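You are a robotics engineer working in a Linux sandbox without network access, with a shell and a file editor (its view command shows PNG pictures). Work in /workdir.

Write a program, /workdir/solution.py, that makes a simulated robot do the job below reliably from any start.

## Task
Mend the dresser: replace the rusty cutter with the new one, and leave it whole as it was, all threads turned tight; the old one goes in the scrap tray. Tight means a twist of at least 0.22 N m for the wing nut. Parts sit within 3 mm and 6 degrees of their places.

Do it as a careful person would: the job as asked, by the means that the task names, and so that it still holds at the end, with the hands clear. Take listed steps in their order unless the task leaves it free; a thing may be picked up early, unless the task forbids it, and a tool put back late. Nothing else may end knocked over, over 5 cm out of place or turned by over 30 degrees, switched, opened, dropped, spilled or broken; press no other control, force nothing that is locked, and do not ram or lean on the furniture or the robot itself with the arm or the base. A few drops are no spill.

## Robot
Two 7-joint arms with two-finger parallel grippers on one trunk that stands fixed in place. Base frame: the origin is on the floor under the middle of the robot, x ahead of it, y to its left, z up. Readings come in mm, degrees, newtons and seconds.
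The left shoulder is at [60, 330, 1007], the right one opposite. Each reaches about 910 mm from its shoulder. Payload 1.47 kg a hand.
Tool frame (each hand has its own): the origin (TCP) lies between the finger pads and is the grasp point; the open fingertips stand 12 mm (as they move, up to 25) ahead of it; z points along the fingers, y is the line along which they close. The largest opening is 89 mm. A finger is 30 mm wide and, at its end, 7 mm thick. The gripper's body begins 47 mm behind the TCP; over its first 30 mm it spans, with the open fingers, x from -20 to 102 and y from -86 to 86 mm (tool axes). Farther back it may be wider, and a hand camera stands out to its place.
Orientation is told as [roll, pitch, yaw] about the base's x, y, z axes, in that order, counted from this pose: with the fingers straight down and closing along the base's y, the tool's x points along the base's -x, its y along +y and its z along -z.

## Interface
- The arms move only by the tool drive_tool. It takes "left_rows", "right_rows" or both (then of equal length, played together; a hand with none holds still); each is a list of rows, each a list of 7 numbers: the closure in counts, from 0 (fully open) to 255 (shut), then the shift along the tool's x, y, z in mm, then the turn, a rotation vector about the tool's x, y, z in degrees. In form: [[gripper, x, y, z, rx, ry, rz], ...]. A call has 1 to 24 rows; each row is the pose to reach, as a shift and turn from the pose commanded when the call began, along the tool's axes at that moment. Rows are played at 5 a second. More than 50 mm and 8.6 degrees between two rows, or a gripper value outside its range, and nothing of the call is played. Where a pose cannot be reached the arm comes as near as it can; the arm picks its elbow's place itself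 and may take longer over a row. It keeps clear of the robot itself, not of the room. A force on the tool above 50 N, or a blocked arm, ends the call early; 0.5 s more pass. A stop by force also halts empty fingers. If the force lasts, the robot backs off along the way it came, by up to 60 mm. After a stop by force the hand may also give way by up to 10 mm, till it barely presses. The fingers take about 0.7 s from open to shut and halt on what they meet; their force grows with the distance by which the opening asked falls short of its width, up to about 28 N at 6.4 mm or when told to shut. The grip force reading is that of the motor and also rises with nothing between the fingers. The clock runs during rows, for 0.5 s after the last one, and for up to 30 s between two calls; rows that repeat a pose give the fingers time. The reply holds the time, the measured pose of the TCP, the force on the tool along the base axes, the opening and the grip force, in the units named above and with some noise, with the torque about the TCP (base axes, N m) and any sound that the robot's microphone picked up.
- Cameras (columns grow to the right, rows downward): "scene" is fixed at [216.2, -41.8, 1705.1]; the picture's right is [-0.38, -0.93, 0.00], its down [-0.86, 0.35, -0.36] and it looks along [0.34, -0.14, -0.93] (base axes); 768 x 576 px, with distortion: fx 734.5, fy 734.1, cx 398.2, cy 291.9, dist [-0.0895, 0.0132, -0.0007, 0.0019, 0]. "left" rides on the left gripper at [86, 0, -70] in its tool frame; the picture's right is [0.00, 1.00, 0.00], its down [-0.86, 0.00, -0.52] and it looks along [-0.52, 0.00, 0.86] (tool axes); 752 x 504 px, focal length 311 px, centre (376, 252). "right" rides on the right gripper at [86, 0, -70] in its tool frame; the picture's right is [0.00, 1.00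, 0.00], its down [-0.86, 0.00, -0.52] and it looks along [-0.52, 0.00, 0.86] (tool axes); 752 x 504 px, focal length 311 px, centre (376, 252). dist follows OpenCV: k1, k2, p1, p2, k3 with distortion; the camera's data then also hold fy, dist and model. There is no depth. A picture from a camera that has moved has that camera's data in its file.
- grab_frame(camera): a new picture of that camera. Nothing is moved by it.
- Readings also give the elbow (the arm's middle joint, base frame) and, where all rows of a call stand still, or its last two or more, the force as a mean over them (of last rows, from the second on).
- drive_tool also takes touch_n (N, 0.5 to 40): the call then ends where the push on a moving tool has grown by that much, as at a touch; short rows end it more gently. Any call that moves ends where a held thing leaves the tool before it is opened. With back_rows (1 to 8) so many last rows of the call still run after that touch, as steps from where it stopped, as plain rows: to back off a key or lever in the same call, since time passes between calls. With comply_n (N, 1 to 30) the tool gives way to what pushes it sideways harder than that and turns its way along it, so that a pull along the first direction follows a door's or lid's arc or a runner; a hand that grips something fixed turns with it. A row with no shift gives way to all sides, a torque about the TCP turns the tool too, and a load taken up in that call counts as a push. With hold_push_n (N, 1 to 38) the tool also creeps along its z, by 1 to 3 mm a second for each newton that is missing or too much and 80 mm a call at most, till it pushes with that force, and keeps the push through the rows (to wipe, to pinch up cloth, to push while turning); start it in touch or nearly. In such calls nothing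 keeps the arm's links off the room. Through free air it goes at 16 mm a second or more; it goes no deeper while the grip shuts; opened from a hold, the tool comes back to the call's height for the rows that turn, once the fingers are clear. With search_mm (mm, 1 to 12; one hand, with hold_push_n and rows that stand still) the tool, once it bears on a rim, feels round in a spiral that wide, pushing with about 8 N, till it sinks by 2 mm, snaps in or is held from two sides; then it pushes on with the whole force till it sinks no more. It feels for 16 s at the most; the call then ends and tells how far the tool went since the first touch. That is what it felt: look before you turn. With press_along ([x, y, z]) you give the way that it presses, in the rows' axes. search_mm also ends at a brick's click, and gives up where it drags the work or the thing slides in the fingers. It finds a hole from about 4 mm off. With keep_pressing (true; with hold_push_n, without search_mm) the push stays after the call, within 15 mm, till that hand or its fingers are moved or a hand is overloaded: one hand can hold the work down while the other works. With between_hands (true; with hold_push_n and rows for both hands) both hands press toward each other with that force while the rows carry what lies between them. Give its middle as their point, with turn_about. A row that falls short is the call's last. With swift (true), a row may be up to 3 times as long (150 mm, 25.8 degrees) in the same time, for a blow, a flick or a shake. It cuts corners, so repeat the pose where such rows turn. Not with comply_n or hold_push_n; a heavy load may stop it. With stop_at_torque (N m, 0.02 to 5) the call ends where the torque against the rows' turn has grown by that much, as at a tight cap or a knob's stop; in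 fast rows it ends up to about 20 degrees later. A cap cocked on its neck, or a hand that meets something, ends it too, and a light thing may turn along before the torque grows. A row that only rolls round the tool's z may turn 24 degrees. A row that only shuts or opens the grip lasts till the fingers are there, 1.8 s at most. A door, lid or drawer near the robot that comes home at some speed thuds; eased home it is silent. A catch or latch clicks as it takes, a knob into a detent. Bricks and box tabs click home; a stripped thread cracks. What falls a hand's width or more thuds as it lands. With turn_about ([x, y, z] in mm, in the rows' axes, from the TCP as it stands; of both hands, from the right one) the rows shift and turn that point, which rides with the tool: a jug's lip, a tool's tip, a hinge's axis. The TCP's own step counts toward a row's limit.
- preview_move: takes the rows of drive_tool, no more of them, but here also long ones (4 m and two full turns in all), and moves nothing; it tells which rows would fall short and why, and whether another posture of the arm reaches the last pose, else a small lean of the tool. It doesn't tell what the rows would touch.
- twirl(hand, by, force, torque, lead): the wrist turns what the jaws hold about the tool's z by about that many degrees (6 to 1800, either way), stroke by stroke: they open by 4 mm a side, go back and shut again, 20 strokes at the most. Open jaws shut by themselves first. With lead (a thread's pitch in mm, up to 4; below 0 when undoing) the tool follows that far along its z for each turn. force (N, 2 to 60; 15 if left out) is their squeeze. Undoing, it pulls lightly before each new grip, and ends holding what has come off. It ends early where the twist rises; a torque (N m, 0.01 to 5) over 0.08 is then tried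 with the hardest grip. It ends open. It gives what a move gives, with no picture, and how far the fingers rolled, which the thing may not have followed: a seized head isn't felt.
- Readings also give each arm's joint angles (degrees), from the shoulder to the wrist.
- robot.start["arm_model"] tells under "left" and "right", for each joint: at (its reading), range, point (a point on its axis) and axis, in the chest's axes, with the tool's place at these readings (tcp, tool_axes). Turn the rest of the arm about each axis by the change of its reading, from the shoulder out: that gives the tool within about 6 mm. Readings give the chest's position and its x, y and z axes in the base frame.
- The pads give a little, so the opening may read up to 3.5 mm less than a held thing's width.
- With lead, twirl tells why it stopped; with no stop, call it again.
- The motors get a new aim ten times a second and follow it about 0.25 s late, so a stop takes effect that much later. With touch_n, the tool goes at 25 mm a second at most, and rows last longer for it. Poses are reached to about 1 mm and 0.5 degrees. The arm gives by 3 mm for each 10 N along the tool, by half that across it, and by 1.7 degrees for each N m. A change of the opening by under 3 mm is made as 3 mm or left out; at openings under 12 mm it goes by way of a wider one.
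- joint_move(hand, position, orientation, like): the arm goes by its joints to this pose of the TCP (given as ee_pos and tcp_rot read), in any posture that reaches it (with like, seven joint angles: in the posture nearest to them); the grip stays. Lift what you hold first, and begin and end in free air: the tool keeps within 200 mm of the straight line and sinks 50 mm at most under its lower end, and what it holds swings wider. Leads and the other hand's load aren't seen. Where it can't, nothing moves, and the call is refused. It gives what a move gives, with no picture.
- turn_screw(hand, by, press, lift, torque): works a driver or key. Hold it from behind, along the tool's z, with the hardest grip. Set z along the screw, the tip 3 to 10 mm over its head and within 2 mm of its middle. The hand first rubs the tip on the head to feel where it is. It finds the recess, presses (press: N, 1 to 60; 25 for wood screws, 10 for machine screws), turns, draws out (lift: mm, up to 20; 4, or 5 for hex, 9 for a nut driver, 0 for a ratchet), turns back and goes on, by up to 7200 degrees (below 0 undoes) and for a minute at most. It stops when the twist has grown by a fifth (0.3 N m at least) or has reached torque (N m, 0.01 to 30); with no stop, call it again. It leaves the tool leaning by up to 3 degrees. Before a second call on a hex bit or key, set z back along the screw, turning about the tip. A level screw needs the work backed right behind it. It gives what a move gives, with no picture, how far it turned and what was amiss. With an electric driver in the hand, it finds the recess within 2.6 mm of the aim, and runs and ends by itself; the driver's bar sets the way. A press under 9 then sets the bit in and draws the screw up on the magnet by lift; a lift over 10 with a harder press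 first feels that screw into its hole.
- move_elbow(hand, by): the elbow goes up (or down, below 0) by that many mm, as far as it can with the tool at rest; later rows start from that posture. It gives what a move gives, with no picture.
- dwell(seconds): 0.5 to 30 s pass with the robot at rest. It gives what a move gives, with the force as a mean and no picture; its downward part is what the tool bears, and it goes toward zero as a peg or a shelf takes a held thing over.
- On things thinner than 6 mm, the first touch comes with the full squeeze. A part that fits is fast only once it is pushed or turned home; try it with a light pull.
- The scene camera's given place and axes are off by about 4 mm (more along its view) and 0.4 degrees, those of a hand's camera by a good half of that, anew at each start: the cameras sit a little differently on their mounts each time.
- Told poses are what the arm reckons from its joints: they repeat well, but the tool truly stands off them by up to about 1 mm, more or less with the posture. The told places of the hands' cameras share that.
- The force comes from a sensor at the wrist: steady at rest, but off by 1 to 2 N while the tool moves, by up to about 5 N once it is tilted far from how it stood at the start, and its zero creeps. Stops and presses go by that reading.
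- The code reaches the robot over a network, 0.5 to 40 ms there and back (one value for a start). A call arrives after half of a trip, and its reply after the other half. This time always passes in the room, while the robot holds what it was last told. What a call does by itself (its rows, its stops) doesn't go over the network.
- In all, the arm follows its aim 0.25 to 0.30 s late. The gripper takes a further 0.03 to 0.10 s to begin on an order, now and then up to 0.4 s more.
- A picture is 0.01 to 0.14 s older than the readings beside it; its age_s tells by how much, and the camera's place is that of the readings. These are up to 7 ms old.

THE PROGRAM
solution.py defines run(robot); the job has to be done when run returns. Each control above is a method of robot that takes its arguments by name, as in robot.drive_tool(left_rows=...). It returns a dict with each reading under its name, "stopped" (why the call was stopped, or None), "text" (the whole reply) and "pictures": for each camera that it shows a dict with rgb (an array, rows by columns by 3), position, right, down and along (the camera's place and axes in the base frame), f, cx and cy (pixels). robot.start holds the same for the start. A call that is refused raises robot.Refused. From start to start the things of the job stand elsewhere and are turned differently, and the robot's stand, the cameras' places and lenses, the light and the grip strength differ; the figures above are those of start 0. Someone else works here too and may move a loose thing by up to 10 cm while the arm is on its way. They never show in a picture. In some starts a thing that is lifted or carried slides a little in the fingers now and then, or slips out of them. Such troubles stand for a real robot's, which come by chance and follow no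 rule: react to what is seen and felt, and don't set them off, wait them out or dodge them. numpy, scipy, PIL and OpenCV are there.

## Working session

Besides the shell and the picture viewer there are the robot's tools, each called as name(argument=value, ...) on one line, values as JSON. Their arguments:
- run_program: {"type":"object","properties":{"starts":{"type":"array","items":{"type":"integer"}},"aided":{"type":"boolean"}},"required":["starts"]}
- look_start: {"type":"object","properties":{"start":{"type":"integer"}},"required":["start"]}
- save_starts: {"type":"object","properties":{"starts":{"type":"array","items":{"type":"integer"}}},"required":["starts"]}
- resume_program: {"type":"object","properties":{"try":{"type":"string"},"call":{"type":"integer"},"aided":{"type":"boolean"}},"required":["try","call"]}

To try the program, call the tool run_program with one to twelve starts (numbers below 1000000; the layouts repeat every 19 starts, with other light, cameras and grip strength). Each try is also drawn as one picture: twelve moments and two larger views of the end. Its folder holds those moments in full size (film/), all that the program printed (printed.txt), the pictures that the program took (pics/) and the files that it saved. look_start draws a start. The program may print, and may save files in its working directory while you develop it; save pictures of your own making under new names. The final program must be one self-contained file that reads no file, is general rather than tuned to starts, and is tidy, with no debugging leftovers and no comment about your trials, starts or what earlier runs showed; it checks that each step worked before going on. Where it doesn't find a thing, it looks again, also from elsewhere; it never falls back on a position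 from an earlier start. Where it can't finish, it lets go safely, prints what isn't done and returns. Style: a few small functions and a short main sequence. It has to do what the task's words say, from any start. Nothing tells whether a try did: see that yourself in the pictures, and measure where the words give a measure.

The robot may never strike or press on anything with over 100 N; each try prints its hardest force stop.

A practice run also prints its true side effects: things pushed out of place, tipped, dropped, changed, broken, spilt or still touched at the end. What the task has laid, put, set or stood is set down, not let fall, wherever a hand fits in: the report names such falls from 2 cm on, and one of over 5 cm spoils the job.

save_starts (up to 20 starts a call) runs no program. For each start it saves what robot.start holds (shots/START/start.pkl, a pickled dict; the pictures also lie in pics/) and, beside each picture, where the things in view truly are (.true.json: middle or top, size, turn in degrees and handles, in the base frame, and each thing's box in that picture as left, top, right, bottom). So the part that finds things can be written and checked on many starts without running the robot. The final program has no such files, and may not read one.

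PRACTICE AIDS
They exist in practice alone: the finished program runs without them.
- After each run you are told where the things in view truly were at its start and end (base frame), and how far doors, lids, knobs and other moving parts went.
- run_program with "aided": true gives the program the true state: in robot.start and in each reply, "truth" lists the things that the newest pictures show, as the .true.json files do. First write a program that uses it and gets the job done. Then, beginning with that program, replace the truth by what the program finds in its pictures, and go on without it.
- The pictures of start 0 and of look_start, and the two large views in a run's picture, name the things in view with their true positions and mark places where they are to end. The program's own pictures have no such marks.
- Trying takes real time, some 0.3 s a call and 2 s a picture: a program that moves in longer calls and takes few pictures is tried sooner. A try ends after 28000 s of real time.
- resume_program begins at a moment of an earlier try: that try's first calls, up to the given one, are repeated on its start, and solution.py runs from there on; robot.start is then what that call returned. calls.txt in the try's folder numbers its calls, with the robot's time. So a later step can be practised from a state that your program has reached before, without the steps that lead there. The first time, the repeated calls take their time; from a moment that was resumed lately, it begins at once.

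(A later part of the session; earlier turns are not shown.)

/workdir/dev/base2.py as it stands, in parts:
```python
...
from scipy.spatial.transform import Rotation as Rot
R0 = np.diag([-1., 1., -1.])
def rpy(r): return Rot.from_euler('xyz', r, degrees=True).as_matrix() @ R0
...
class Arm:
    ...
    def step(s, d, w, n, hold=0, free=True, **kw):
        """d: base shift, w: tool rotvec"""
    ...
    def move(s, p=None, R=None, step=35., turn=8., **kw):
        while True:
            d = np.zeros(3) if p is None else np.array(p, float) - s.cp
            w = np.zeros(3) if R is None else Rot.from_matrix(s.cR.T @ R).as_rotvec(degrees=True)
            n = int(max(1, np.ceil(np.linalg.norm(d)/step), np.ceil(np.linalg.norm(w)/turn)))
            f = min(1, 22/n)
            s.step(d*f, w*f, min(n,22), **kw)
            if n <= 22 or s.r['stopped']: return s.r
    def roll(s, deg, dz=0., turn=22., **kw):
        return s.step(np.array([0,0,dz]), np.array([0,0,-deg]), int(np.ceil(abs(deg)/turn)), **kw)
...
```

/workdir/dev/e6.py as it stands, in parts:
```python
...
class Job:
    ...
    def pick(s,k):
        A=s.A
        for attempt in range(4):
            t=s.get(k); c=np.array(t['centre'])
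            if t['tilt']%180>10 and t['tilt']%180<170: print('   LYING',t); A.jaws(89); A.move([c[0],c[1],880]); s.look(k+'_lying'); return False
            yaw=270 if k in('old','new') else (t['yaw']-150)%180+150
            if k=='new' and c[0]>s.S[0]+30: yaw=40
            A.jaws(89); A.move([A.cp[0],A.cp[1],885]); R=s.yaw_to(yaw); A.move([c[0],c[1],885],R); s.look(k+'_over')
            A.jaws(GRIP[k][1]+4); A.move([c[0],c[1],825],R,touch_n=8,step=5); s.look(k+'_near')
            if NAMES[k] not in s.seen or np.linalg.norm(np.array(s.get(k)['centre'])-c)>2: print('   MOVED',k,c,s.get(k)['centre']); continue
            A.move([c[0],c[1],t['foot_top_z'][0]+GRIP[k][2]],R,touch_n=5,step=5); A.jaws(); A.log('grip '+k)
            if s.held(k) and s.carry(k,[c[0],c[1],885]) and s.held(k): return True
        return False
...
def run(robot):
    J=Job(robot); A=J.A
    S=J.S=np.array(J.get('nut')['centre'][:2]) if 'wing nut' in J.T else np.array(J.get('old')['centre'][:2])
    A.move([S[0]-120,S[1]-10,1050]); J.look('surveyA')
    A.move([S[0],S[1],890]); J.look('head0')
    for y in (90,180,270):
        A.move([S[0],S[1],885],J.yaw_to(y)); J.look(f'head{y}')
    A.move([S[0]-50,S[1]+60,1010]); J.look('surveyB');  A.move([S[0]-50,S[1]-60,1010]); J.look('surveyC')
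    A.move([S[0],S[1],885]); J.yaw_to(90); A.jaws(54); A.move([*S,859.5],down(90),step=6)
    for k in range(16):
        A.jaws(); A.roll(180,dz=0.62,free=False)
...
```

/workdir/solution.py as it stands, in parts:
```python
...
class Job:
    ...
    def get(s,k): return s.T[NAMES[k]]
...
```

View /tmp/v.png

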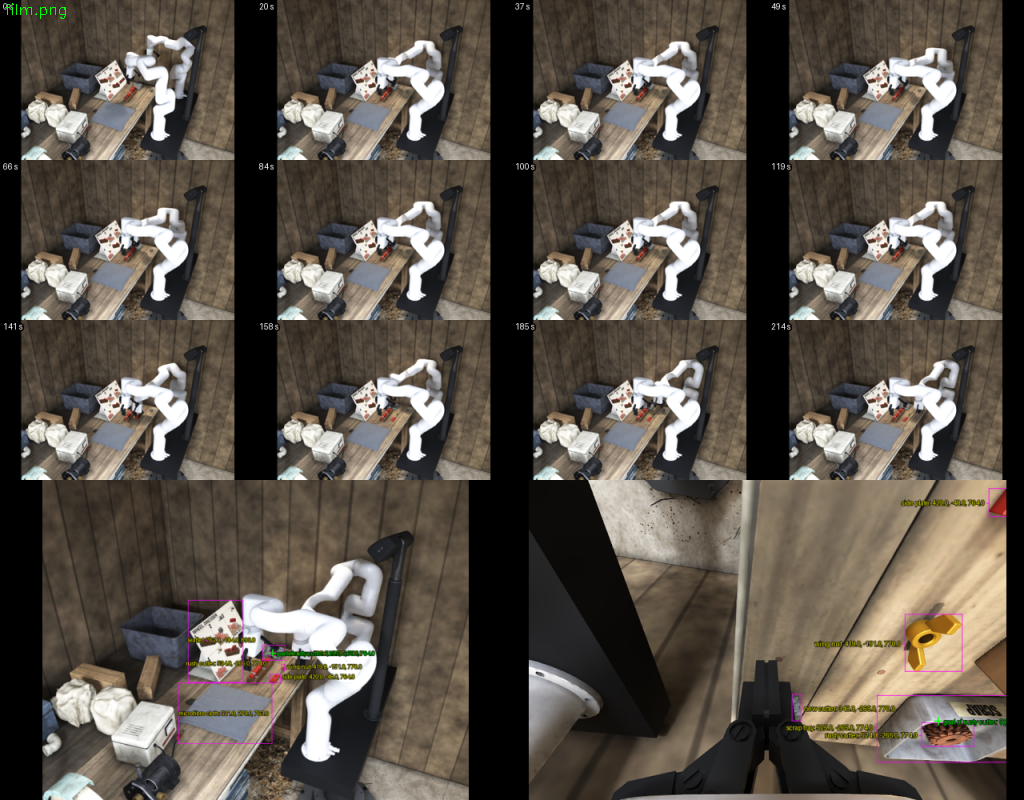

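```bash
cd /workdir/dev; cat > e7.py <<'EOF'
def run(robot):
    L=Arm(robot,'left'); L.move([350,330,1100]); A=Arm(robot,'right')
    def pr(tag): print(f'{tag:8s}',np.round(A.p),A.r['right_tcp_rot'][2],'elbow',A.r['right_elbow'],A.r['right_joint angles'],A.r['stopped'] or '',A.r.get("right joints allow a turn about the tool's z of"))
    pr('start')
    A.move([510,-148,890]); pr('head')
    A.roll(90); pr('90'); A.roll(180); pr('270')
    for k in range(6):
        A.roll(-180); A.roll(180); pr('270')
    A.move([420,-48,890]); pr('park'); A.move([420,-48,820]); pr('low'); A.move([420,-48,890]);A.move([510,-148,890]); pr('head')
    A.move([525,-265,890]); pr('tray'); A.move([510,-148,890]); pr('head')
    for f in (.25,.5):
        A.move(np.array([510,-148,890])*(1-f)+f*np.array([345,-265,890])); pr('to new')
    A.r=robot.move_elbow(hand='right',by=100); pr('elbow up'); print(A.r['text'].split('chest axes')[1])
    for f in (.75,1):
        A.move(np.array([510,-148,890])*(1-f)+f*np.array([345,-265,890])); pr('to new')
        A.r=robot.move_elbow(hand='right',by=100); pr('elbow up')
    A.move([345,-265,820]); pr('low')
    A.r=robot.move_elbow(hand='right',by=100); pr('elbow up')
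EOF
cat base2.py e7.py > ../solution.py
```

```text
(no output)
```

run_program(starts=[4])

```text
start 4: the program ran to its end; ended at 55 s after 31 calls; force stops 0; side effects: none; picture: runs/009_start4/film.png
truly, at the start (base frame, mm): new cutter middle [345.0, -265.0, 770.0], turned 177.0 degrees; side plate middle [510.0, -130.0, 828.0], turned -90.0 degrees; wing nut middle [510.0, -148.0, 842.0], turned -90.0 degrees; rusty cutter middle [510.0, -148.0, 814.0], turned -90.0 degrees; scrap tray top [525.0, -265.0, 764.0], turned -172.0 degrees; scrap tray middle [525.0, -265.0, 774.0], turned -172.0 degrees; microfibre cloth middle [521.0, 279.0, 763.0], its own corners [[347.0, 440.0, 763.0], [362.0, 116.0, 764.0], [685.0, 125.0, 763.0], [670.0, 448.0, 765.0]], 100% lying open; leaflet middle [762.0, -104.0, 893.0], turned -89.0 degrees
truly, at the end (base frame, mm): new cutter middle [345.0, -265.0, 770.0], turned 177.0 degrees; side plate middle [510.0, -130.0, 828.0], turned -90.0 degrees; wing nut middle [510.0, -148.0, 842.0], turned -90.0 degrees; rusty cutter middle [510.0, -148.0, 814.0], turned -90.0 degrees; scrap tray top [525.0, -265.0, 764.0], turned -172.0 degrees; scrap tray middle [525.0, -265.0, 774.0], turned -172.0 degrees; leaflet middle [762.0, -104.0, 893.0], turned -89.0 degrees; microfibre cloth middle [521.0, 279.0, 763.0], its own corners [[347.0, 440.0, 763.0], [362.0, 116.0, 764.0], [685.0, 125.0, 763.0], [670.0, 448.0, 765.0]], 100% lying open
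120.2, 10.0, 52.1, -75.4]  [280.0, -100.0]
270      [ 511. -148.  890.] -90.1 elbow [132.8, -261.0, 1287.0] [-115.2, -11.3, 135.5, 120.2, 10.1, 52.0, -75.3]  [280.0, -100.0]
270      [ 510. -148.  890.] -90.0 elbow [132.9, -260.9, 1286.9] [-115.5, -11.1, 136.0, 120.3, 9.5, 51.9, -74.8]  [280.0, -100.0]
park     [420. -49. 890.] -90.4 elbow [104.8, -278.1, 1297.0] [-100.1, -4.1, 137.8, 126.8, 3.1, 50.2, -53.8]  [230.0, -120.0]
low      [420. -48. 820.] -90.3 elbow [121.0, -234.6, 1283.0] [-107.2, -13.1, 145.2, 130.2, 11.3, 39.6, -59.8]  [270.0, -120.0]
head     [ 510. -148.  890.] -90.3 elbow [134.0, -261.1, 1287.0] [-115.8, -11.3, 136.2, 120.1, 9.8, 52.3, -74.8]  [280.0, -100.0]
tray     [ 525. -264.  889.] -90.2 elbow [136.1, -290.2, 1292.0] [-124.8, -8.2, 131.7, 123.8, 7.7, 51.1, -87.4]  [300.0, -90.0]
head     [ 510. -148.  890.] -90.3 elbow [133.9, -262.0, 1287.0] [-116.6, -11.1, 137.1, 120.1, 9.2, 52.2, -74.3]  [280.0, -100.0]
to new   [ 469. -177.  889.] -90.3 elbow [108.0, -314.1, 1300.0] [-113.1, 0.6, 133.7, 131.0, -0.8, 49.4, -68.6]  [240.0, -100.0]
to new   [ 428. -206.  890.] -90.3 elbow [79.1, -371.2, 1300.8] [-117.5, 12.9, 136.9, 140.6, -11.8, 49.4, -61.9]  [240.0, -150.0]
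elbow up [ 428. -206.  890.] -90.3 elbow [80.0, -370.2, 1301.2] [-117.4, 12.7, 136.8, 140.4, -11.6, 49.6, -62.0]  None
: [[1.0, 0.0, 0.0], [0.0, 1.0, 0.0], [0.0, 0.0, 1.0]]
to new   [ 422. -211.  889.] -90.0 elbow [74.8, -377.1, 1300.0] [-117.9, 14.2, 137.1, 141.6, -13.3, 50.1, -61.2] stopped in row 2 (right hand): the arm was blocked (forearm on something outside); the commanded pose is now the measured one [240.0, -150.0]
elbow up [ 421. -211.  888.] -90.0 elbow [74.8, -377.1, 1300.0] [-117.8, 14.2, 137.1, 141.6, -13.3, 50.1, -61.2]  None
to new   [ 416. -200.  885.] -89.4 elbow [78.0, -373.1, 1300.9] [-116.3, 13.5, 137.7, 141.7, -13.4, 50.1, -59.6] stopped in row 2 (right hand): the arm was blocked (forearm on something outside); the commanded pose is now the measured one [240.0, -150.0]
elbow up [ 416. -200.  885.] -89.4 elbow [78.0, -373.1, 1300.9] [-116.3, 13.5, 137.7, 141.7, -13.4, 50.1, -59.6]  None
low      [ 408. -204.  878.] -89.2 elbow [75.0, -377.9, 1300.0] [-116.6, 14.6, 137.7, 143.8, -15.0, 49.3, -58.6] stopped in row 2 (right hand): the arm was blocked (forearm on something outside); the commanded pose is now the measured one [240.0, -150.0]
elbow up [ 408. -204.  879.] -89.3 elbow [75.0, -377.9, 1300.0] [-116.6, 14.6, 137.6, 143.7, -14.9, 49.3, -58.7]  None
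```

```bash
cd /workdir; head -12 runs/009_start4/printed.txt
```

```text
start    [ 414. -344. 1074.] -0.2 elbow [13.0, -206.0, 1274.1] [-54.8, -33.6, 38.9, 121.9, 20.3, 85.7, 157.7]  None
head     [ 510. -148.  890.] -0.2 elbow [94.9, -128.0, 1223.0] [-85.2, -41.6, 95.2, 117.2, 45.9, 66.8, 169.8]  [10.0, -360.0]
90       [ 510. -148.  890.] 90.1 elbow [112.0, -195.9, 1267.0] [-90.9, -24.4, 107.3, 118.9, 27.9, 56.9, 91.7]  [100.0, -280.0]
270      [ 510. -148.  890.] -90.1 elbow [133.2, -257.9, 1286.1] [-113.6, -11.8, 133.8, 120.0, 10.6, 52.4, -75.6]  [280.0, -100.0]
270      [ 510. -147.  890.] -89.9 elbow [134.0, -262.0, 1286.9] [-116.2, -11.1, 136.7, 120.2, 9.5, 52.0, -74.9]  [280.0, -100.0]
270      [ 510. -148.  890.] -90.1 elbow [133.9, -260.9, 1287.2] [-115.9, -11.2, 136.3, 120.2, 9.7, 52.1, -74.9]  [280.0, -100.0]
270      [ 510. -148.  890.] -89.9 elbow [132.9, -257.9, 1286.0] [-114.0, -11.7, 134.2, 120.1, 10.5, 52.4, -75.7]  [280.0, -100.0]
270      [ 510. -148.  890.] -90.0 elbow [133.9, -261.1, 1287.0] [-115.5, -11.3, 135.8, 120.2, 10.0, 52.1, -75.4]  [280.0, -100.0]
270      [ 511. -148.  890.] -90.1 elbow [132.8, -261.0, 1287.0] [-115.2, -11.3, 135.5, 120.2, 10.1, 52.0, -75.3]  [280.0, -100.0]
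270      [ 510. -148.  890.] -90.0 elbow [132.9, -260.9, 1286.9] [-115.5, -11.1, 136.0, 120.3, 9.5, 51.9, -74.8]  [280.0, -100.0]
park     [420. -49. 890.] -90.4 elbow [104.8, -278.1, 1297.0] [-100.1, -4.1, 137.8, 126.8, 3.1, 50.2, -53.8]  [230.0, -120.0]
low      [420. -48. 820.] -90.3 elbow [121.0, -234.6, 1283.0] [-107.2, -13.1, 145.2, 130.2, 11.3, 39.6, -59.8]  [270.0, -120.0]
```

```bash
cd /workdir/dev; cat > e7.py <<'EOF'
def run(robot):
    L=Arm(robot,'left'); L.move([350,330,1100]); A=Arm(robot,'right')
    def pr(tag): print(f'{tag:8s}',np.round(A.p),A.r['right_tcp_rot'][2],'elbow',np.round(A.r['right_elbow']),np.round(A.r['right_joint angles']),A.r['stopped'] or '')
    def guard():
        if A.r['right_elbow'][1]<-250:
            p=A.p; A.r=robot.move_elbow(hand='right',by=-25); print('      elbow ->',np.round(A.r['right_elbow']),np.round(A.p-p,1),np.round(A.p-A.cp,1))
    def go(p,tag):
        p0=A.cp.copy(); n=int(np.ceil(np.linalg.norm(p-p0)/60))
        for k in range(1,n+1):
            A.move(p0+(np.array(p)-p0)*k/n); guard()
        pr(tag)
    go([510,-148,890],'head')
    A.roll(90); pr('90'); A.roll(180); pr('270'); guard()
    for k in range(3):
        A.roll(-180); pr('90'); A.roll(180); pr('270')
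    go([420,-48,890],'park'); go([420,-48,820],'low'); go([420,-48,890],'up');go([510,-148,890],'head')
    go([525,-265,890],'tray'); go([510,-148,890],'head')
    go([345,-265,890],'new'); go([345,-265,820],'low'); A.roll(60); pr('330'); A.roll(-300); pr('30'); A.roll(240); go([345,-265,890],'new')
    go([510,-148,890],'head'); go([450,-210,1010],'survey'); go([330,-210,1010],'survey'); go([510,-148,890],'head')
    A.roll(-180); pr('90'); A.roll(180); pr('270')
EOF
cat base2.py e7.py > ../solution.py
```

```text
(no output)
```

run_program(starts=[4])

```text
start 4: the program ran to its end; ended at 75 s after 56 calls; force stops 0; side effects: none; picture: runs/010_start4/film.png
truly, at the start (base frame, mm): new cutter middle [345.0, -265.0, 770.0], turned 177.0 degrees; side plate middle [510.0, -130.0, 828.0], turned -90.0 degrees; wing nut middle [510.0, -148.0, 842.0], turned -90.0 degrees; rusty cutter middle [510.0, -148.0, 814.0], turned -90.0 degrees; scrap tray top [525.0, -265.0, 764.0], turned -172.0 degrees; scrap tray middle [525.0, -265.0, 774.0], turned -172.0 degrees; microfibre cloth middle [521.0, 279.0, 763.0], its own corners [[347.0, 440.0, 763.0], [362.0, 116.0, 764.0], [685.0, 125.0, 763.0], [670.0, 448.0, 765.0]], 100% lying open; leaflet middle [762.0, -104.0, 893.0], turned -89.0 degrees
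truly, at the end (base frame, mm): new cutter middle [345.0, -265.0, 770.0], turned 177.0 degrees; side plate middle [510.0, -130.0, 828.0], turned -90.0 degrees; wing nut middle [510.0, -148.0, 842.0], turned -90.0 degrees; rusty cutter middle [510.0, -148.0, 814.0], turned -90.0 degrees; scrap tray top [525.0, -265.0, 764.0], turned -172.0 degrees; scrap tray middle [525.0, -265.0, 774.0], turned -172.0 degrees; leaflet middle [762.0, -104.0, 893.0], turned -89.0 degrees; microfibre cloth middle [521.0, 279.0, 763.0], its own corners [[347.0, 440.0, 763.0], [362.0, 116.0, 764.0], [685.0, 125.0, 763.0], [670.0, 448.0, 765.0]], 100% lying open
107. 119.  28.  57.  92.] 
270      [ 510. -147.  890.] -90.2 elbow [ 133. -261. 1287.] [-116.  -11.  136.  120.   10.   52.  -75.] 
      elbow -> [ 109. -188. 1264.] [ 0.1 -0.2  0.1] [-0.1  0.4  0.4]
90       [ 510. -147.  891.] 89.6 elbow [  91.  -77. 1160.] [-85. -59.  87. 115.  60.  80.  72.] 
270      [ 510. -147.  890.] -89.9 elbow [ 110. -187. 1263.] [-90. -26. 106. 119.  30.  58. -90.] 
90       [ 510. -148.  890.] 89.6 elbow [  91.  -74. 1156.] [-85. -60.  86. 115.  61.  80.  72.] 
270      [ 510. -147.  890.] -89.9 elbow [ 109. -184. 1262.] [-89. -27. 105. 118.  31.  58. -90.] 
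90       [ 510. -148.  890.] 89.5 elbow [  91.  -74. 1157.] [-85. -60.  86. 115.  61.  80.  71.] 
270      [ 510. -147.  890.] -89.8 elbow [ 109. -185. 1262.] [-89. -27. 105. 119.  31.  58. -91.] 
park     [420. -48. 890.] -90.2 elbow [  45. -188. 1268.] [-62. -26.  95. 125.  31.  57. -75.] 
low      [421. -48. 820.] -90.2 elbow [  64. -159. 1251.] [-74. -30. 110. 128.  39.  48. -80.] 
up       [419. -48. 890.] -90.2 elbow [  47. -193. 1271.] [-62. -25.  95. 125.  30.  56. -74.] 
head     [ 510. -148.  890.] -90.1 elbow [ 109. -187. 1263.] [-89. -26. 105. 119.  30.  58. -90.] 
tray     [ 525. -265.  891.] -90.1 elbow [ 129. -217. 1274.] [ -98.  -22.  102.  123.   27.   56. -102.] 
head     [ 510. -148.  889.] -90.2 elbow [ 110. -188. 1264.] [-90. -26. 106. 119.  30.  58. -89.] 
new      [ 345. -265.  890.] -90.1 elbow [ -59. -190. 1242.] [ -37.  -44.   49.  156.   36.   62. -107.] 
low      [ 345. -265.  820.] -90.1 elbow [ -13. -207. 1268.] [ -41.  -33.   60.  161.   41.   45. -107.] 
330      [ 345. -265.  820.] -29.9 elbow [  -5. -246. 1285.] [ -31.  -26.   49.  162.   31.   40. -160.] 
30       [ 345. -264.  820.] 29.7 elbow [ -29.  -65. 1111.] [-61. -72.  77. 157.  70.  78. 112.] 
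new      [ 346. -265.  891.] -90.2 elbow [ -59. -189. 1241.] [ -38.  -44.   49.  156.   36.   62. -107.] 
head     [ 510. -148.  890.] -90.3 elbow [ 111. -195. 1267.] [-90. -24. 107. 119.  28.  57. -88.] 
survey   [ 450. -210. 1010.] -90.3 elbow [  23. -215. 1279.] [-51. -28.  57. 123.  24.  74. -93.] 
survey   [ 329. -211. 1010.] -90.4 elbow [ -95. -188. 1218.] [-33. -52.  40. 140.  31.  85. -98.] 
head     [ 510. -148.  890.] -90.2 elbow [ 109. -188. 1264.] [-90. -26. 105. 119.  30.  58. -90.] 
90       [ 510. -148.  890.] 89.9 elbow [  91.  -75. 1158.] [-85. -60.  87. 115.  61.  80.  71.] 
270      [ 510. -148.  890.] -90.1 elbow [ 109. -189. 1264.] [-90. -26. 106. 119.  30.  57. -90.]
```

```bash
cd /workdir; head -18 runs/010_start4/printed.txt
```

```text
head     [ 510. -148.  890.] -0.1 elbow [  95. -126. 1221.] [-85. -42.  95. 117.  46.  67. 169.] 
90       [ 510. -148.  890.] 90.0 elbow [ 112. -195. 1267.] [-91. -24. 107. 119.  28.  57.  92.] 
270      [ 510. -147.  890.] -90.2 elbow [ 133. -261. 1287.] [-116.  -11.  136.  120.   10.   52.  -75.] 
      elbow -> [ 109. -188. 1264.] [ 0.1 -0.2  0.1] [-0.1  0.4  0.4]
90       [ 510. -147.  891.] 89.6 elbow [  91.  -77. 1160.] [-85. -59.  87. 115.  60.  80.  72.] 
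270      [ 510. -147.  890.] -89.9 elbow [ 110. -187. 1263.] [-90. -26. 106. 119.  30.  58. -90.] 
90       [ 510. -148.  890.] 89.6 elbow [  91.  -74. 1156.] [-85. -60.  86. 115.  61.  80.  72.] 
270      [ 510. -147.  890.] -89.9 elbow [ 109. -184. 1262.] [-89. -27. 105. 118.  31.  58. -90.] 
90       [ 510. -148.  890.] 89.5 elbow [  91.  -74. 1157.] [-85. -60.  86. 115.  61.  80.  71.] 
270      [ 510. -147.  890.] -89.8 elbow [ 109. -185. 1262.] [-89. -27. 105. 119.  31.  58. -91.] 
park     [420. -48. 890.] -90.2 elbow [  45. -188. 1268.] [-62. -26.  95. 125.  31.  57. -75.] 
low      [421. -48. 820.] -90.2 elbow [  64. -159. 1251.] [-74. -30. 110. 128.  39.  48. -80.] 
up       [419. -48. 890.] -90.2 elbow [  47. -193. 1271.] [-62. -25.  95. 125.  30.  56. -74.] 
head     [ 510. -148.  890.] -90.1 elbow [ 109. -187. 1263.] [-89. -26. 105. 119.  30.  58. -90.] 
tray     [ 525. -265.  891.] -90.1 elbow [ 129. -217. 1274.] [ -98.  -22.  102.  123.   27.   56. -102.] 
head     [ 510. -148.  889.] -90.2 elbow [ 110. -188. 1264.] [-90. -26. 106. 119.  30.  58. -89.] 
new      [ 345. -265.  890.] -90.1 elbow [ -59. -190. 1242.] [ -37.  -44.   49.  156.   36.   62. -107.] 
low      [ 345. -265.  820.] -90.1 elbow [ -13. -207. 1268.] [ -41.  -33.   60.  161.   41.   45. -107.] 
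```

```bash
cd /workdir/dev; python3 - <<'EOF'
s=open('base2.py').read()
s=s.replace("R0 = np.diag","import builtins\ndef print(*a):\n    with open('log.txt','a') as f: builtins.print(*a,file=f)\nR0 = np.diag",1)
s=s.replace("f = min(1, 22/n)\n            s.step(d*f, w*f, min(n,22), **kw)\n            if n <= 22 or s.r['stopped']: return s.r",
"""m = min(n, 22, max(1,int(n*80/max(np.linalg.norm(d[:2]),1))))
            f = m/n
            r = s.step(d*f, w*f, m, **kw)
            if not r['stopped'] and not kw and s.hand=='right' and r['right_elbow'][1]<-260: s.r=s.robot.move_elbow(hand='right',by=-15)
            if m == n or r['stopped']: return s.r""")
open('base2.py','w').write(s)
s=open('e6.py').read()
s=s.replace("S=J.S=np.array(J.get('nut')['centre'][:2]) if 'wing nut' in J.T else np.array(J.get('old')['centre'][:2])","S=J.S=np.array(J.get('plate')['centre'][:2])-[0,18]")
s=s.replace("if k=='new' and c[0]>s.S[0]+30: yaw=40","if k=='new' and c[0]>s.S[0]+30: yaw=40\n            if k=='new' and 30<s.S[0]-c[0]<85 and c[1]>s.S[1]-40: yaw=335")
open('e6.py','w').write(s)
EOF
cat base2.py e6.py > ../solution.py
```

```text
(no output)
```

run_program(starts=[0,5,6,7,8,9,10,11,12,13], aided=true)

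```text
start 0: the program ran to its end; ended at 379 s after 268 calls; force stops 0; side effects: none; picture: runs/011_start0/film.png
truly, at the start (base frame, mm): new cutter middle [466.0, -275.0, 770.0], turned 118.0 degrees; side plate middle [610.0, -130.0, 828.0], turned -90.0 degrees; wing nut middle [610.0, -148.0, 842.0], turned -90.0 degrees; rusty cutter middle [610.0, -148.0, 814.0], turned -90.0 degrees; scrap tray top [582.0, -278.0, 764.0], turned 124.0 degrees; scrap tray middle [582.0, -278.0, 774.0], turned 124.0 degrees
truly, at the end (base frame, mm): new cutter middle [610.0, -148.0, 814.0], turned 118.0 degrees; side plate middle [610.0, -130.0, 828.0], turned -90.0 degrees; wing nut middle [610.0, -148.0, 842.0], turned -123.0 degrees; rusty cutter middle [582.0, -278.0, 774.0], turned -47.0 degrees; scrap tray top [582.0, -278.0, 764.0], turned 124.0 degrees; leaflet middle [795.0, -134.0, 893.0], turned -94.0 degrees; scrap tray middle [582.0, -278.0, 774.0], turned 124.0 degrees; microfibre cloth middle [621.0, 279.0, 763.0], its own corners [[447.0, 440.0, 763.0], [462.0, 116.0, 764.0], [785.0, 125.0, 763.0], [770.0, 448.0, 765.0]], 100% lying open

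start 5: the program ran to its end; ended at 399 s after 282 calls; force stops 0; side effects: none; picture: runs/011_start5/film.png
truly, at the start (base frame, mm): new cutter middle [490.0, -354.0, 770.0], turned 25.0 degrees; side plate middle [560.0, -180.0, 828.0], turned -90.0 degrees; wing nut middle [560.0, -198.0, 842.0], turned -90.0 degrees; rusty cutter middle [560.0, -198.0, 814.0], turned -90.0 degrees; scrap tray top [444.0, -192.0, 764.0], turned -80.0 degrees; scrap tray middle [444.0, -192.0, 774.0], turned -80.0 degrees
truly, at the end (base frame, mm): new cutter middle [560.0, -198.0, 814.0], turned 25.0 degrees; side plate middle [560.0, -180.0, 828.0], turned -90.0 degrees; wing nut middle [560.0, -198.0, 842.0], turned 52.0 degrees; rusty cutter middle [444.0, -192.0, 774.0], turned -80.0 degrees; scrap tray top [444.0, -192.0, 764.0], turned -80.0 degrees; scrap tray middle [444.0, -192.0, 774.0], turned -80.0 degrees; leaflet middle [750.0, -192.0, 893.0], turned -94.0 degrees; microfibre cloth middle [571.0, 229.0, 763.0], its own corners [[397.0, 390.0, 763.0], [412.0, 66.0, 764.0], [735.0, 75.0, 763.0], [720.0, 398.0, 765.0]], 100% lying open

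start 6: the program ran to its end; ended at 251 s after 207 calls; force stops 0; side effects: none; picture: runs/011_start6/film.png
truly, at the start (base frame, mm): new cutter middle [448.0, -211.0, 770.0], turned 5.0 degrees; side plate middle [610.0, -180.0, 828.0], turned -90.0 degrees; wing nut middle [610.0, -198.0, 842.0], turned -90.0 degrees; rusty cutter middle [610.0, -198.0, 814.0], turned -90.0 degrees; scrap tray top [600.0, -296.0, 764.0], turned -21.0 degrees; scrap tray middle [600.0, -296.0, 774.0], turned -21.0 degrees; microfibre cloth middle [621.0, 229.0, 763.0], its own corners [[447.0, 390.0, 763.0], [462.0, 66.0, 764.0], [785.0, 75.0, 763.0], [770.0, 398.0, 765.0]], 100% lying open
truly, at the end (base frame, mm): new cutter middle [610.0, -198.0, 814.0], turned 13.0 degrees; side plate middle [558.0, -113.0, 764.0], turned -90.0 degrees; wing nut middle [520.0, -158.0, 770.0], turned -87.0 degrees; rusty cutter middle [600.0, -297.0, 774.0], turned -116.0 degrees; scrap tray top [600.0, -296.0, 764.0], turned -21.0 degrees; scrap tray middle [600.0, -296.0, 774.0], turned -21.0 degrees; leaflet middle [879.0, -184.0, 893.0], turned -89.0 degrees; microfibre cloth middle [621.0, 229.0, 763.0], its own corners [[447.0, 390.0, 763.0], [462.0, 66.0, 764.0], [785.0, 75.0, 763.0], [770.0, 398.0, 765.0]], 100% lying open

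start 7: the program ran to its end; ended at 395 s after 274 calls; force stops 0; side effects: none; picture: runs/011_start7/film.png
truly, at the start (base frame, mm): new cutter middle [545.0, -94.0, 770.0], turned -84.0 degrees; side plate middle [610.0, -180.0, 828.0], turned -90.0 degrees; wing nut middle [610.0, -198.0, 842.0], turned -90.0 degrees; rusty cutter middle [610.0, -198.0, 814.0], turned -90.0 degrees; scrap tray top [635.0, -312.0, 764.0], turned -90.0 degrees; scrap tray middle [635.0, -312.0, 774.0], turned -90.0 degrees; microfibre cloth middle [621.0, 229.0, 763.0], its own corners [[447.0, 390.0, 763.0], [462.0, 66.0, 764.0], [785.0, 75.0, 763.0], [770.0, 398.0, 765.0]], 100% lying open
truly, at the end (base frame, mm): new cutter middle [610.0, -198.0, 814.0], turned -149.0 degrees; side plate middle [610.0, -180.0, 828.0], turned -91.0 degrees; wing nut middle [610.0, -198.0, 842.0], turned 50.0 degrees; rusty cutter middle [635.0, -312.0, 774.0], turned -90.0 degrees; scrap tray top [635.0, -312.0, 764.0], turned -90.0 degrees; scrap tray middle [635.0, -312.0, 774.0], turned -90.0 degrees; leaflet middle [826.0, -182.0, 893.0], turned -86.0 degrees; microfibre cloth middle [621.0, 229.0, 763.0], its own corners [[447.0, 390.0, 763.0], [462.0, 66.0, 764.0], [785.0, 75.0, 763.0], [770.0, 398.0, 765.0]], 100% lying open

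start 8: the program ran to its end; ended at 378 s after 265 calls; force stops 0; side effects: none; picture: runs/011_start8/film.png
truly, at the start (base frame, mm): new cutter middle [617.0, -172.0, 770.0], turned 61.0 degrees; side plate middle [710.0, -130.0, 828.0], turned -90.0 degrees; wing nut middle [710.0, -148.0, 842.0], turned -90.0 degrees; rusty cutter middle [710.0, -148.0, 814.0], turned -90.0 degrees; scrap tray top [720.0, -233.0, 764.0], turned 173.0 degrees; scrap tray middle [720.0, -233.0, 774.0], turned 173.0 degrees
truly, at the end (base frame, mm): new cutter middle [710.0, -148.0, 814.0], turned 61.0 degrees; side plate middle [710.0, -130.0, 828.0], turned -90.0 degrees; wing nut middle [710.0, -148.0, 842.0], turned -126.0 degrees; rusty cutter middle [722.0, -233.0, 774.0], turned -97.0 degrees; scrap tray top [720.0, -233.0, 764.0], turned 173.0 degrees; scrap tray middle [720.0, -233.0, 774.0], turned 173.0 degrees; leaflet middle [946.0, -142.0, 893.0], turned -86.0 degrees

start 9: the program ran to its end; ended at 305 s after 261 calls; force stops 1, the hardest at 54 N; side effects: wd worn was dropped, not set down; pressed on wall right with the arm or base; picture: runs/011_start9/film.png
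truly, at the start (base frame, mm): new cutter middle [429.0, -345.0, 770.0], turned -68.0 degrees; side plate middle [560.0, -230.0, 828.0], turned -90.0 degrees; wing nut middle [560.0, -248.0, 842.0], turned -90.0 degrees; rusty cutter middle [560.0, -248.0, 814.0], turned -90.0 degrees; scrap tray top [587.0, -332.0, 764.0], turned -90.0 degrees; scrap tray middle [587.0, -332.0, 774.0], turned -90.0 degrees
truly, at the end (base frame, mm): new cutter middle [429.0, -345.0, 770.0], turned -68.0 degrees; side plate middle [471.0, -149.0, 764.0], turned -90.0 degrees; wing nut middle [478.0, -249.0, 767.0], turned -60.0 degrees; rusty cutter middle [571.0, -368.0, 774.0], turned -82.0 degrees; scrap tray top [586.0, -337.0, 764.0], turned -89.0 degrees; scrap tray middle [586.0, -337.0, 774.0], turned -89.0 degrees; leaflet middle [789.0, -241.0, 893.0], turned -90.0 degrees; microfibre cloth middle [571.0, 179.0, 763.0], its own corners [[397.0, 340.0, 763.0], [412.0, 16.0, 764.0], [735.0, 25.0, 763.0], [720.0, 348.0, 765.0]], 100% lying open

start 10: the program ran to its end; ended at 316 s after 254 calls; force stops 0; side effects: wd worn was dropped, not set down; pressed on wall right with the arm or base; picture: runs/011_start10/film.png
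truly, at the start (base frame, mm): new cutter middle [522.0, -255.0, 770.0], turned -172.0 degrees; side plate middle [610.0, -180.0, 828.0], turned -90.0 degrees; wing nut middle [610.0, -198.0, 842.0], turned -90.0 degrees; rusty cutter middle [610.0, -198.0, 814.0], turned -90.0 degrees; scrap tray top [635.0, -312.0, 764.0], turned -90.0 degrees; scrap tray middle [635.0, -312.0, 774.0], turned -90.0 degrees
truly, at the end (base frame, mm): new cutter middle [521.0, -255.0, 770.0], turned -172.0 degrees; side plate middle [550.0, -211.0, 764.0], turned -82.0 degrees; wing nut middle [550.0, -111.0, 770.0], turned -131.0 degrees; rusty cutter middle [762.0, -230.0, 770.0], turned 46.0 degrees; scrap tray top [635.0, -316.0, 764.0], turned -92.0 degrees; scrap tray middle [635.0, -316.0, 774.0], turned -92.0 degrees; leaflet middle [876.0, -185.0, 893.0], turned -88.0 degrees; microfibre cloth middle [621.0, 229.0, 763.0], its own corners [[447.0, 390.0, 763.0], [462.0, 66.0, 764.0], [785.0, 75.0, 763.0], [770.0, 398.0, 765.0]], 100% lying open

start 11: the program ran to its end; ended at 336 s after 285 calls; force stops 0; side effects: wd worn was dropped, not set down; picture: runs/011_start11/film.png
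truly, at the start (base frame, mm): new cutter middle [530.0, -132.0, 770.0], turned -134.0 degrees; side plate middle [610.0, -180.0, 828.0], turned -90.0 degrees; wing nut middle [610.0, -198.0, 842.0], turned -90.0 degrees; rusty cutter middle [610.0, -198.0, 814.0], turned -90.0 degrees; scrap tray top [620.0, -291.0, 764.0], turned -158.0 degrees; microfibre cloth middle [621.0, 229.0, 763.0], its own corners [[447.0, 390.0, 763.0], [462.0, 66.0, 764.0], [785.0, 75.0, 763.0], [770.0, 398.0, 765.0]], 100% lying open
truly, at the end (base frame, mm): new cutter middle [610.0, -198.0, 814.0], turned 166.0 degrees; side plate middle [610.0, -180.0, 828.0], turned -90.0 degrees; wing nut middle [527.0, -176.0, 767.0], turned -176.0 degrees; rusty cutter middle [643.0, -291.0, 774.0], turned 147.0 degrees; scrap tray top [617.0, -292.0, 764.0], turned -157.0 degrees; scrap tray middle [617.0, -292.0, 774.0], turned -157.0 degrees; leaflet middle [844.0, -181.0, 893.0], turned -97.0 degrees; microfibre cloth middle [621.0, 229.0, 763.0], its own corners [[447.0, 390.0, 763.0], [462.0, 66.0, 764.0], [785.0, 75.0, 763.0], [770.0, 398.0, 765.0]], 100% lying open

start 12: the program ran to its end; ended at 378 s after 280 calls; force stops 0; side effects: none; picture: runs/011_start12/film.png
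truly, at the start (base frame, mm): new cutter middle [370.0, -291.0, 770.0], turned 131.0 degrees; side plate middle [510.0, -230.0, 828.0], turned -90.0 degrees; wing nut middle [510.0, -248.0, 842.0], turned -90.0 degrees; rusty cutter middle [510.0, -248.0, 814.0], turned -90.0 degrees; scrap tray top [517.0, -373.0, 764.0], turned 137.0 degrees; scrap tray middle [517.0, -373.0, 774.0], turned 137.0 degrees; microfibre cloth middle [521.0, 179.0, 763.0], its own corners [[347.0, 340.0, 763.0], [362.0, 16.0, 764.0], [685.0, 25.0, 763.0], [670.0, 348.0, 765.0]], 100% lying open; leaflet middle [730.0, -205.0, 893.0], turned -84.0 degrees
truly, at the end (base frame, mm): new cutter middle [510.0, -248.0, 814.0], turned 132.0 degrees; side plate middle [510.0, -230.0, 828.0], turned -90.0 degrees; wing nut middle [510.0, -248.0, 842.0], turned 45.0 degrees; rusty cutter middle [517.0, -373.0, 774.0], turned -133.0 degrees; scrap tray top [517.0, -373.0, 764.0], turned 137.0 degrees; scrap tray middle [517.0, -373.0, 774.0], turned 137.0 degrees; leaflet middle [730.0, -205.0, 893.0], turned -84.0 degrees; microfibre cloth middle [521.0, 179.0, 763.0], its own corners [[347.0, 340.0, 763.0], [362.0, 16.0, 764.0], [685.0, 25.0, 763.0], [670.0, 348.0, 765.0]], 100% lying open; charger clip jaw middle [610.0, 420.0, 772.0], turned to -0.0 degrees (shut 0.0, open 22.0); charger clip middle [611.0, 418.0, 766.0], turned -80.0 degrees
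truly, parts that move: charger clip jaw turns from 0 (shut) to 22 (open) degrees: -0 at the start, -0 to -0 on the way, -0 at the end

start 13: the program ran to its end; ended at 381 s after 278 calls; force stops 0; side effects: none; picture: runs/011_start13/film.png
truly, at the start (base frame, mm): new cutter middle [674.0, -160.0, 770.0], turned -146.0 degrees; side plate middle [610.0, -130.0, 828.0], turned -90.0 degrees; wing nut middle [610.0, -148.0, 842.0], turned -90.0 degrees; rusty cutter middle [610.0, -148.0, 814.0], turned -90.0 degrees; scrap tray top [612.0, -276.0, 764.0], turned -106.0 degrees; scrap tray middle [612.0, -276.0, 774.0], turned -106.0 degrees; leaflet middle [823.0, -123.0, 893.0], turned -89.0 degrees
truly, at the end (base frame, mm): new cutter middle [610.0, -148.0, 814.0], turned 84.0 degrees; side plate middle [610.0, -130.0, 828.0], turned -90.0 degrees; wing nut middle [610.0, -148.0, 842.0], turned 53.0 degrees; rusty cutter middle [613.0, -275.0, 774.0], turned -106.0 degrees; scrap tray top [612.0, -276.0, 764.0], turned -106.0 degrees; scrap tray middle [612.0, -276.0, 774.0], turned -106.0 degrees; leaflet middle [823.0, -123.0, 893.0], turned -89.0 degrees; microfibre cloth middle [621.0, 279.0, 763.0], its own corners [[447.0, 440.0, 763.0], [462.0, 116.0, 764.0], [785.0, 125.0, 763.0], [770.0, 448.0, 765.0]], 100% lying open
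```

```bash
cd /workdir; grep -E "MOVED|STOP|LYING|search|LOST" runs/011*/log.txt | cut -c1-220;  grep held runs/011_start*/log.txt | grep -v "tilt [01] "
```

```text
runs/011_start10/log.txt:   STOP nut stopped in row 2 (right hand): the arm was blocked; the commanded pose is now the measured one []
runs/011_start10/log.txt:   STOP plate stopped in row 2 (right hand): the held thing left the tool; the commanded pose is now the measured one []
runs/011_start10/log.txt:LOST       t=190.7 p=[604.8, -180.4, 879.5] c=[ 610.  -180.   879.3] rot=[-0.1, -0.4, -70.3] F=[-0.6, -0.3, -0.4] M=[0.0, 0.02, -0.02] o=4.3 g=23.9 stop=stopped in row 2 (right hand): the held th
runs/011_start10/log.txt:LOST       t=205.9 p=[608.9, -190.3, 887.2] c=[ 610. -198.  882.] rot=[0.6, -0.4, -77.8] F=[0.0, -0.1, -1.7] M=[0.0, 0.0, -0.02] o=30.0 g=28.0 stop= hardest press of base, trunk or arm so far=60 
runs/011_start10/log.txt:   STOP old stopped in row 3 (right hand): the arm was blocked (forearm on something outside); the commanded pose is now the measured one []
runs/011_start10/log.txt:   MOVED old [ 611. -205.  865.] [737.0, -230.0, 770.0]
runs/011_start10/log.txt:LOST       t=244.9 p=[738.9, -227.1, 819.0] c=[ 737.4 -229.4  819.5] rot=[0.2, 0.0, -89.1] F=[0.0, -0.1, -0.4] M=[0.02, 0.0, -0.01] o=0.0 g=22.8 stop= hardest press of base, trunk or arm so far=6
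runs/011_start10/log.txt:LOST       t=258.0 p=[737.8, -228.9, 804.2] c=[ 737.1 -229.9  801.5] rot=[0.4, 0.0, -89.6] F=[0.2, -0.1, 2.9] M=[0.04, -0.01, 0.0] o=0.0 g=21.5 stop= hardest press of base, trunk or arm so far=60
runs/011_start10/log.txt:   MOVED old [ 747. -231.  770.] [762.0, -230.0, 770.0]
runs/011_start10/log.txt:LOST       t=284.7 p=[573.2, -194.3, 867.8] c=[ 580.5 -216.9  872.4] rot=[-0.8, 0.3, -88.0] F=[-0.2, -0.5, -0.1] M=[0.08, -0.02, -0.01] o=0.0 g=22.0 stop= the right upper arm leant on something, 
runs/011_start10/log.txt:LOST       t=293.4 p=[555.6, -176.9, 861.4] c=[ 578.5 -218.2  864.2] rot=[-2.0, 0.1, -86.2] F=[-0.3, -0.4, -0.1] M=[0.06, -0.04, -0.01] o=0.0 g=22.8 stop= hardest press of base, trunk or arm so f
runs/011_start10/log.txt:LOST       t=304.1 p=[538.3, -177.5, 872.0] c=[ 565.2 -214.9  875.5] rot=[-2.4, 0.1, -85.1] F=[-0.1, -0.3, -0.4] M=[0.05, 0.0, -0.01] o=0.0 g=22.8 stop= hardest press of base, trunk or arm so far
runs/011_start10/log.txt:LOST       t=315.6 p=[513.7, -172.1, 855.1] c=[ 549.8 -217.1  864. ] rot=[-4.2, 0.8, -83.0] F=[-0.1, -0.6, -0.3] M=[0.09, -0.01, -0.02] o=0.0 g=22.5 stop= hardest press of base, trunk or arm so f
runs/011_start11/log.txt:   STOP nut stopped in row 3 (right hand): the arm was blocked (upper arm on something outside); the commanded pose is now the measured one []
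runs/011_start11/log.txt:   STOP old stopped in row 3 (right hand): the arm was blocked (upper arm on something outside); the commanded pose is now the measured one []
runs/011_start11/log.txt:   MOVED old [ 610. -199.  865.] [643.0, -291.0, 774.0]
runs/011_start11/log.txt:LOST       t=223.2 p=[622.3, -222.8, 854.6] c=[ 623.6 -237.3  865.7] rot=[-0.3, -1.4, -86.6] F=[-0.3, 0.0, 0.1] M=[0.0, -0.05, 0.0] o=0.0 g=22.8 stop= hardest press of base, trunk or arm so far=6
runs/011_start11/log.txt:LOST       t=233.8 p=[632.4, -240.0, 844.3] c=[ 632.1 -259.4  854.2] rot=[-1.0, -2.1, -85.3] F=[-0.2, 0.0, 0.2] M=[-0.01, -0.03, 0.0] o=0.0 g=22.9 stop= the right upper arm leant on something, up
runs/011_start11/log.txt:LOST       t=244.5 p=[642.1, -257.8, 847.1] c=[ 638.9 -277.1  851.5] rot=[-2.2, -0.9, -84.1] F=[-0.4, 0.0, 0.0] M=[0.0, -0.06, 0.0] o=0.0 g=22.7 stop= the right upper arm leant on something, up t
runs/011_start11/log.txt:LOST       t=265.1 p=[525.6, -110.3, 808.1] c=[ 529.8 -131.6  801. ] rot=[0.1, -0.3, -23.5] F=[-0.3, -0.2, -0.2] M=[0.02, -0.04, 0.0] o=0.0 g=22.9 stop=stopped in row 1 (right hand): the arm was 
runs/011_start11/log.txt:search     t=294.5 p=[609.7, -190.7, 836.0] c=[ 609.7 -190.7  836. ] rot=[0.3, 0.2, -90.0] F=[-0.6, 0.7, 0.7] M=[0.0, -0.06, 0.0] o=36.4 g=26.3 stop=stopped in row 4 (right hand): it sank and bea
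runs/011_start11/log.txt:   LYING {'name': 'wing nut', 'centre': [527.0, -176.0, 767.0], 'size': [42.0, 17.0, 21.0], 'yaw': -176.0, 'tilt': 121, 'foot_top_z': [755.0, 780.0]}
runs/011_start13/log.txt:LOST       t=191.6 p=[673.7, -160.2, 814.2] c=[ 674.  -160.1  814.1] rot=[-0.1, -0.2, 40.2] F=[0.0, 0.3, -0.2] M=[-0.04, 0.01, 0.0] o=0.0 g=22.9 stop=
runs/011_start6/log.txt:LOST       t=219.2 p=[520.8, -58.8, 786.4] c=[521.  -59.  786.3] rot=[0.0, 0.0, -90.0] F=[0.0, -0.2, -0.1] M=[0.04, 0.02, 0.0] o=0.0 g=19.9 stop=
runs/011_start6/log.txt:LOST       t=230.3 p=[558.4, -112.5, 831.5] c=[ 558.  -113.   831.5] rot=[0.0, 0.2, -90.0] F=[-0.1, -0.3, 0.0] M=[0.06, 0.0, -0.01] o=0.0 g=22.7 stop=
runs/011_start6/log.txt:LOST       t=240.8 p=[558.6, -112.8, 830.9] c=[ 558.  -113.   831.4] rot=[0.1, -0.1, -90.1] F=[-0.1, -0.1, -0.1] M=[0.02, 0.0, -0.01] o=0.0 g=21.0 stop=
runs/011_start6/log.txt:LOST       t=251.1 p=[558.1, -112.3, 831.1] c=[ 558.  -113.   831.4] rot=[-0.1, 0.1, -90.1] F=[-0.1, -0.3, -0.1] M=[0.04, 0.0, -0.01] o=0.0 g=21.4 stop=
runs/011_start7/log.txt:search     t=243.0 p=[610.8, -180.1, 849.9] c=[ 610.8 -180.1  849.9] rot=[0.4, -0.1, -91.0] F=[-0.7, 0.3, 0.6] M=[-0.03, -0.03, 0.0] o=30.0 g=23.6 stop=stopped in row 4 (right hand): it sank and b
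runs/011_start9/log.txt:   STOP nut stopped in row 2 (right hand): the arm was blocked (forearm on something outside); the commanded pose is now the measured one []
runs/011_start9/log.txt:LOST       t=182.1 p=[559.8, -221.3, 832.1] c=[ 560.1 -244.5  832.1] rot=[0.2, -0.9, -89.7] F=[2.9, 1.5, -0.2] M=[-0.02, -0.37, -0.11] o=30.0 g=28.1 stop= hardest press of base, trunk or arm so fa
runs/011_start9/log.txt:LOST       t=184.4 p=[560.1, -221.3, 832.5] c=[ 560.1 -244.4  830.9] rot=[-0.6, -1.2, -89.8] F=[5.0, 1.7, -3.1] M=[0.03, 0.09, 0.1] o=30.0 g=28.3 stop=stopped in row 9 (right hand): the force on t
runs/011_start9/log.txt:LOST       t=197.6 p=[560.1, -216.9, 828.8] c=[ 559.6 -239.6  816.3] rot=[-0.3, -0.1, -89.6] F=[10.4, 3.7, -0.2] M=[0.08, -0.08, -0.15] o=30.0 g=27.5 stop= hardest press of base, trunk or arm so f
runs/011_start9/log.txt:   STOP old stopped in row 4 (right hand): the arm was blocked (upper arm on something outside); the commanded pose is now the measured one []
runs/011_start9/log.txt:   MOVED old [ 558. -253.  874.] [571.0, -368.0, 774.0]
runs/011_start9/log.txt:LOST       t=234.4 p=[561.3, -261.3, 867.6] c=[ 560.3 -270.5  878.1] rot=[-1.8, 0.7, -87.3] F=[6.8, 1.8, -0.2] M=[-0.01, -0.12, -0.04] o=7.6 g=28.5 stop= hardest press of base, trunk or arm so far
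runs/011_start9/log.txt:LOST       t=244.7 p=[560.1, -272.7, 855.8] c=[ 562.3 -288.9  871.4] rot=[-2.9, 1.4, -85.6] F=[-0.1, 0.0, -0.1] M=[-0.01, -0.02, -0.01] o=0.0 g=22.6 stop= the right upper arm leant on something, u
runs/011_start9/log.txt:LOST       t=257.2 p=[559.2, -283.0, 836.3] c=[ 563.1 -295.7  852.1] rot=[-5.0, 2.9, -83.1] F=[-0.1, 0.0, -0.1] M=[0.0, -0.02, -0.01] o=0.0 g=22.5 stop= hardest press of base, trunk or arm so far=
runs/011_start9/log.txt:LOST       t=270.9 p=[527.7, -252.0, 870.1] c=[ 531.3 -264.   877. ] rot=[-4.5, 2.9, -83.8] F=[0.0, -0.1, -0.2] M=[0.02, -0.01, -0.02] o=0.0 g=22.7 stop= hardest press of base, trunk or arm so far
runs/011_start9/log.txt:LOST       t=282.7 p=[502.9, -244.5, 859.2] c=[ 514.6 -274.2  872.5] rot=[-6.0, 3.5, -81.3] F=[0.1, 0.0, -0.1] M=[-0.01, 0.01, 0.0] o=0.0 g=22.7 stop= hardest press of base, trunk or arm so far=74
runs/011_start9/log.txt:LOST       t=294.2 p=[480.4, -240.3, 853.5] c=[ 499.2 -278.6  868.6] rot=[-7.3, 4.5, -78.9] F=[-0.1, 0.0, -0.1] M=[-0.01, -0.03, -0.01] o=0.0 g=22.5 stop= hardest press of base, trunk or arm so fa
runs/011_start9/log.txt:LOST       t=304.7 p=[468.9, -243.1, 860.8] c=[ 489.5 -275.1  872.5] rot=[-7.8, 4.7, -78.0] F=[0.1, -0.1, 0.1] M=[0.0, -0.01, -0.02] o=0.0 g=22.7 stop= hardest press of base, trunk or arm so far=7
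runs/011_start0/log.txt:   held plate True rel [-0.5  0.5 22.7] yaw -90.0 tool -89.9 tilt 2 [610.0, -131.0, 862.0] o 30.0 27.5
runs/011_start10/log.txt:   STOP plate stopped in row 2 (right hand): the held thing left the tool; the commanded pose is now the measured one []
runs/011_start10/log.txt:LOST       t=190.7 p=[604.8, -180.4, 879.5] c=[ 610.  -180.   879.3] rot=[-0.1, -0.4, -70.3] F=[-0.6, -0.3, -0.4] M=[0.0, 0.02, -0.02] o=4.3 g=23.9 stop=stopped in row 2 (right hand): the held thing left the tool; hardest press of base, trunk or arm so far=60 N stops so far=9
runs/011_start11/log.txt:stopped in row 4 (right hand): it sank and bears again, or is held from two sides; the commanded pose is now the measured one
runs/011_start5/log.txt:   held plate True rel [-1.6 -0.3 24.6] yaw -90.0 tool -89.8 tilt 3 [560.0, -181.0, 860.0] o 30.1 27.7
runs/011_start7/log.txt:stopped in row 4 (right hand): it sank and bears again, or is held from two sides; the commanded pose is now the measured one
```

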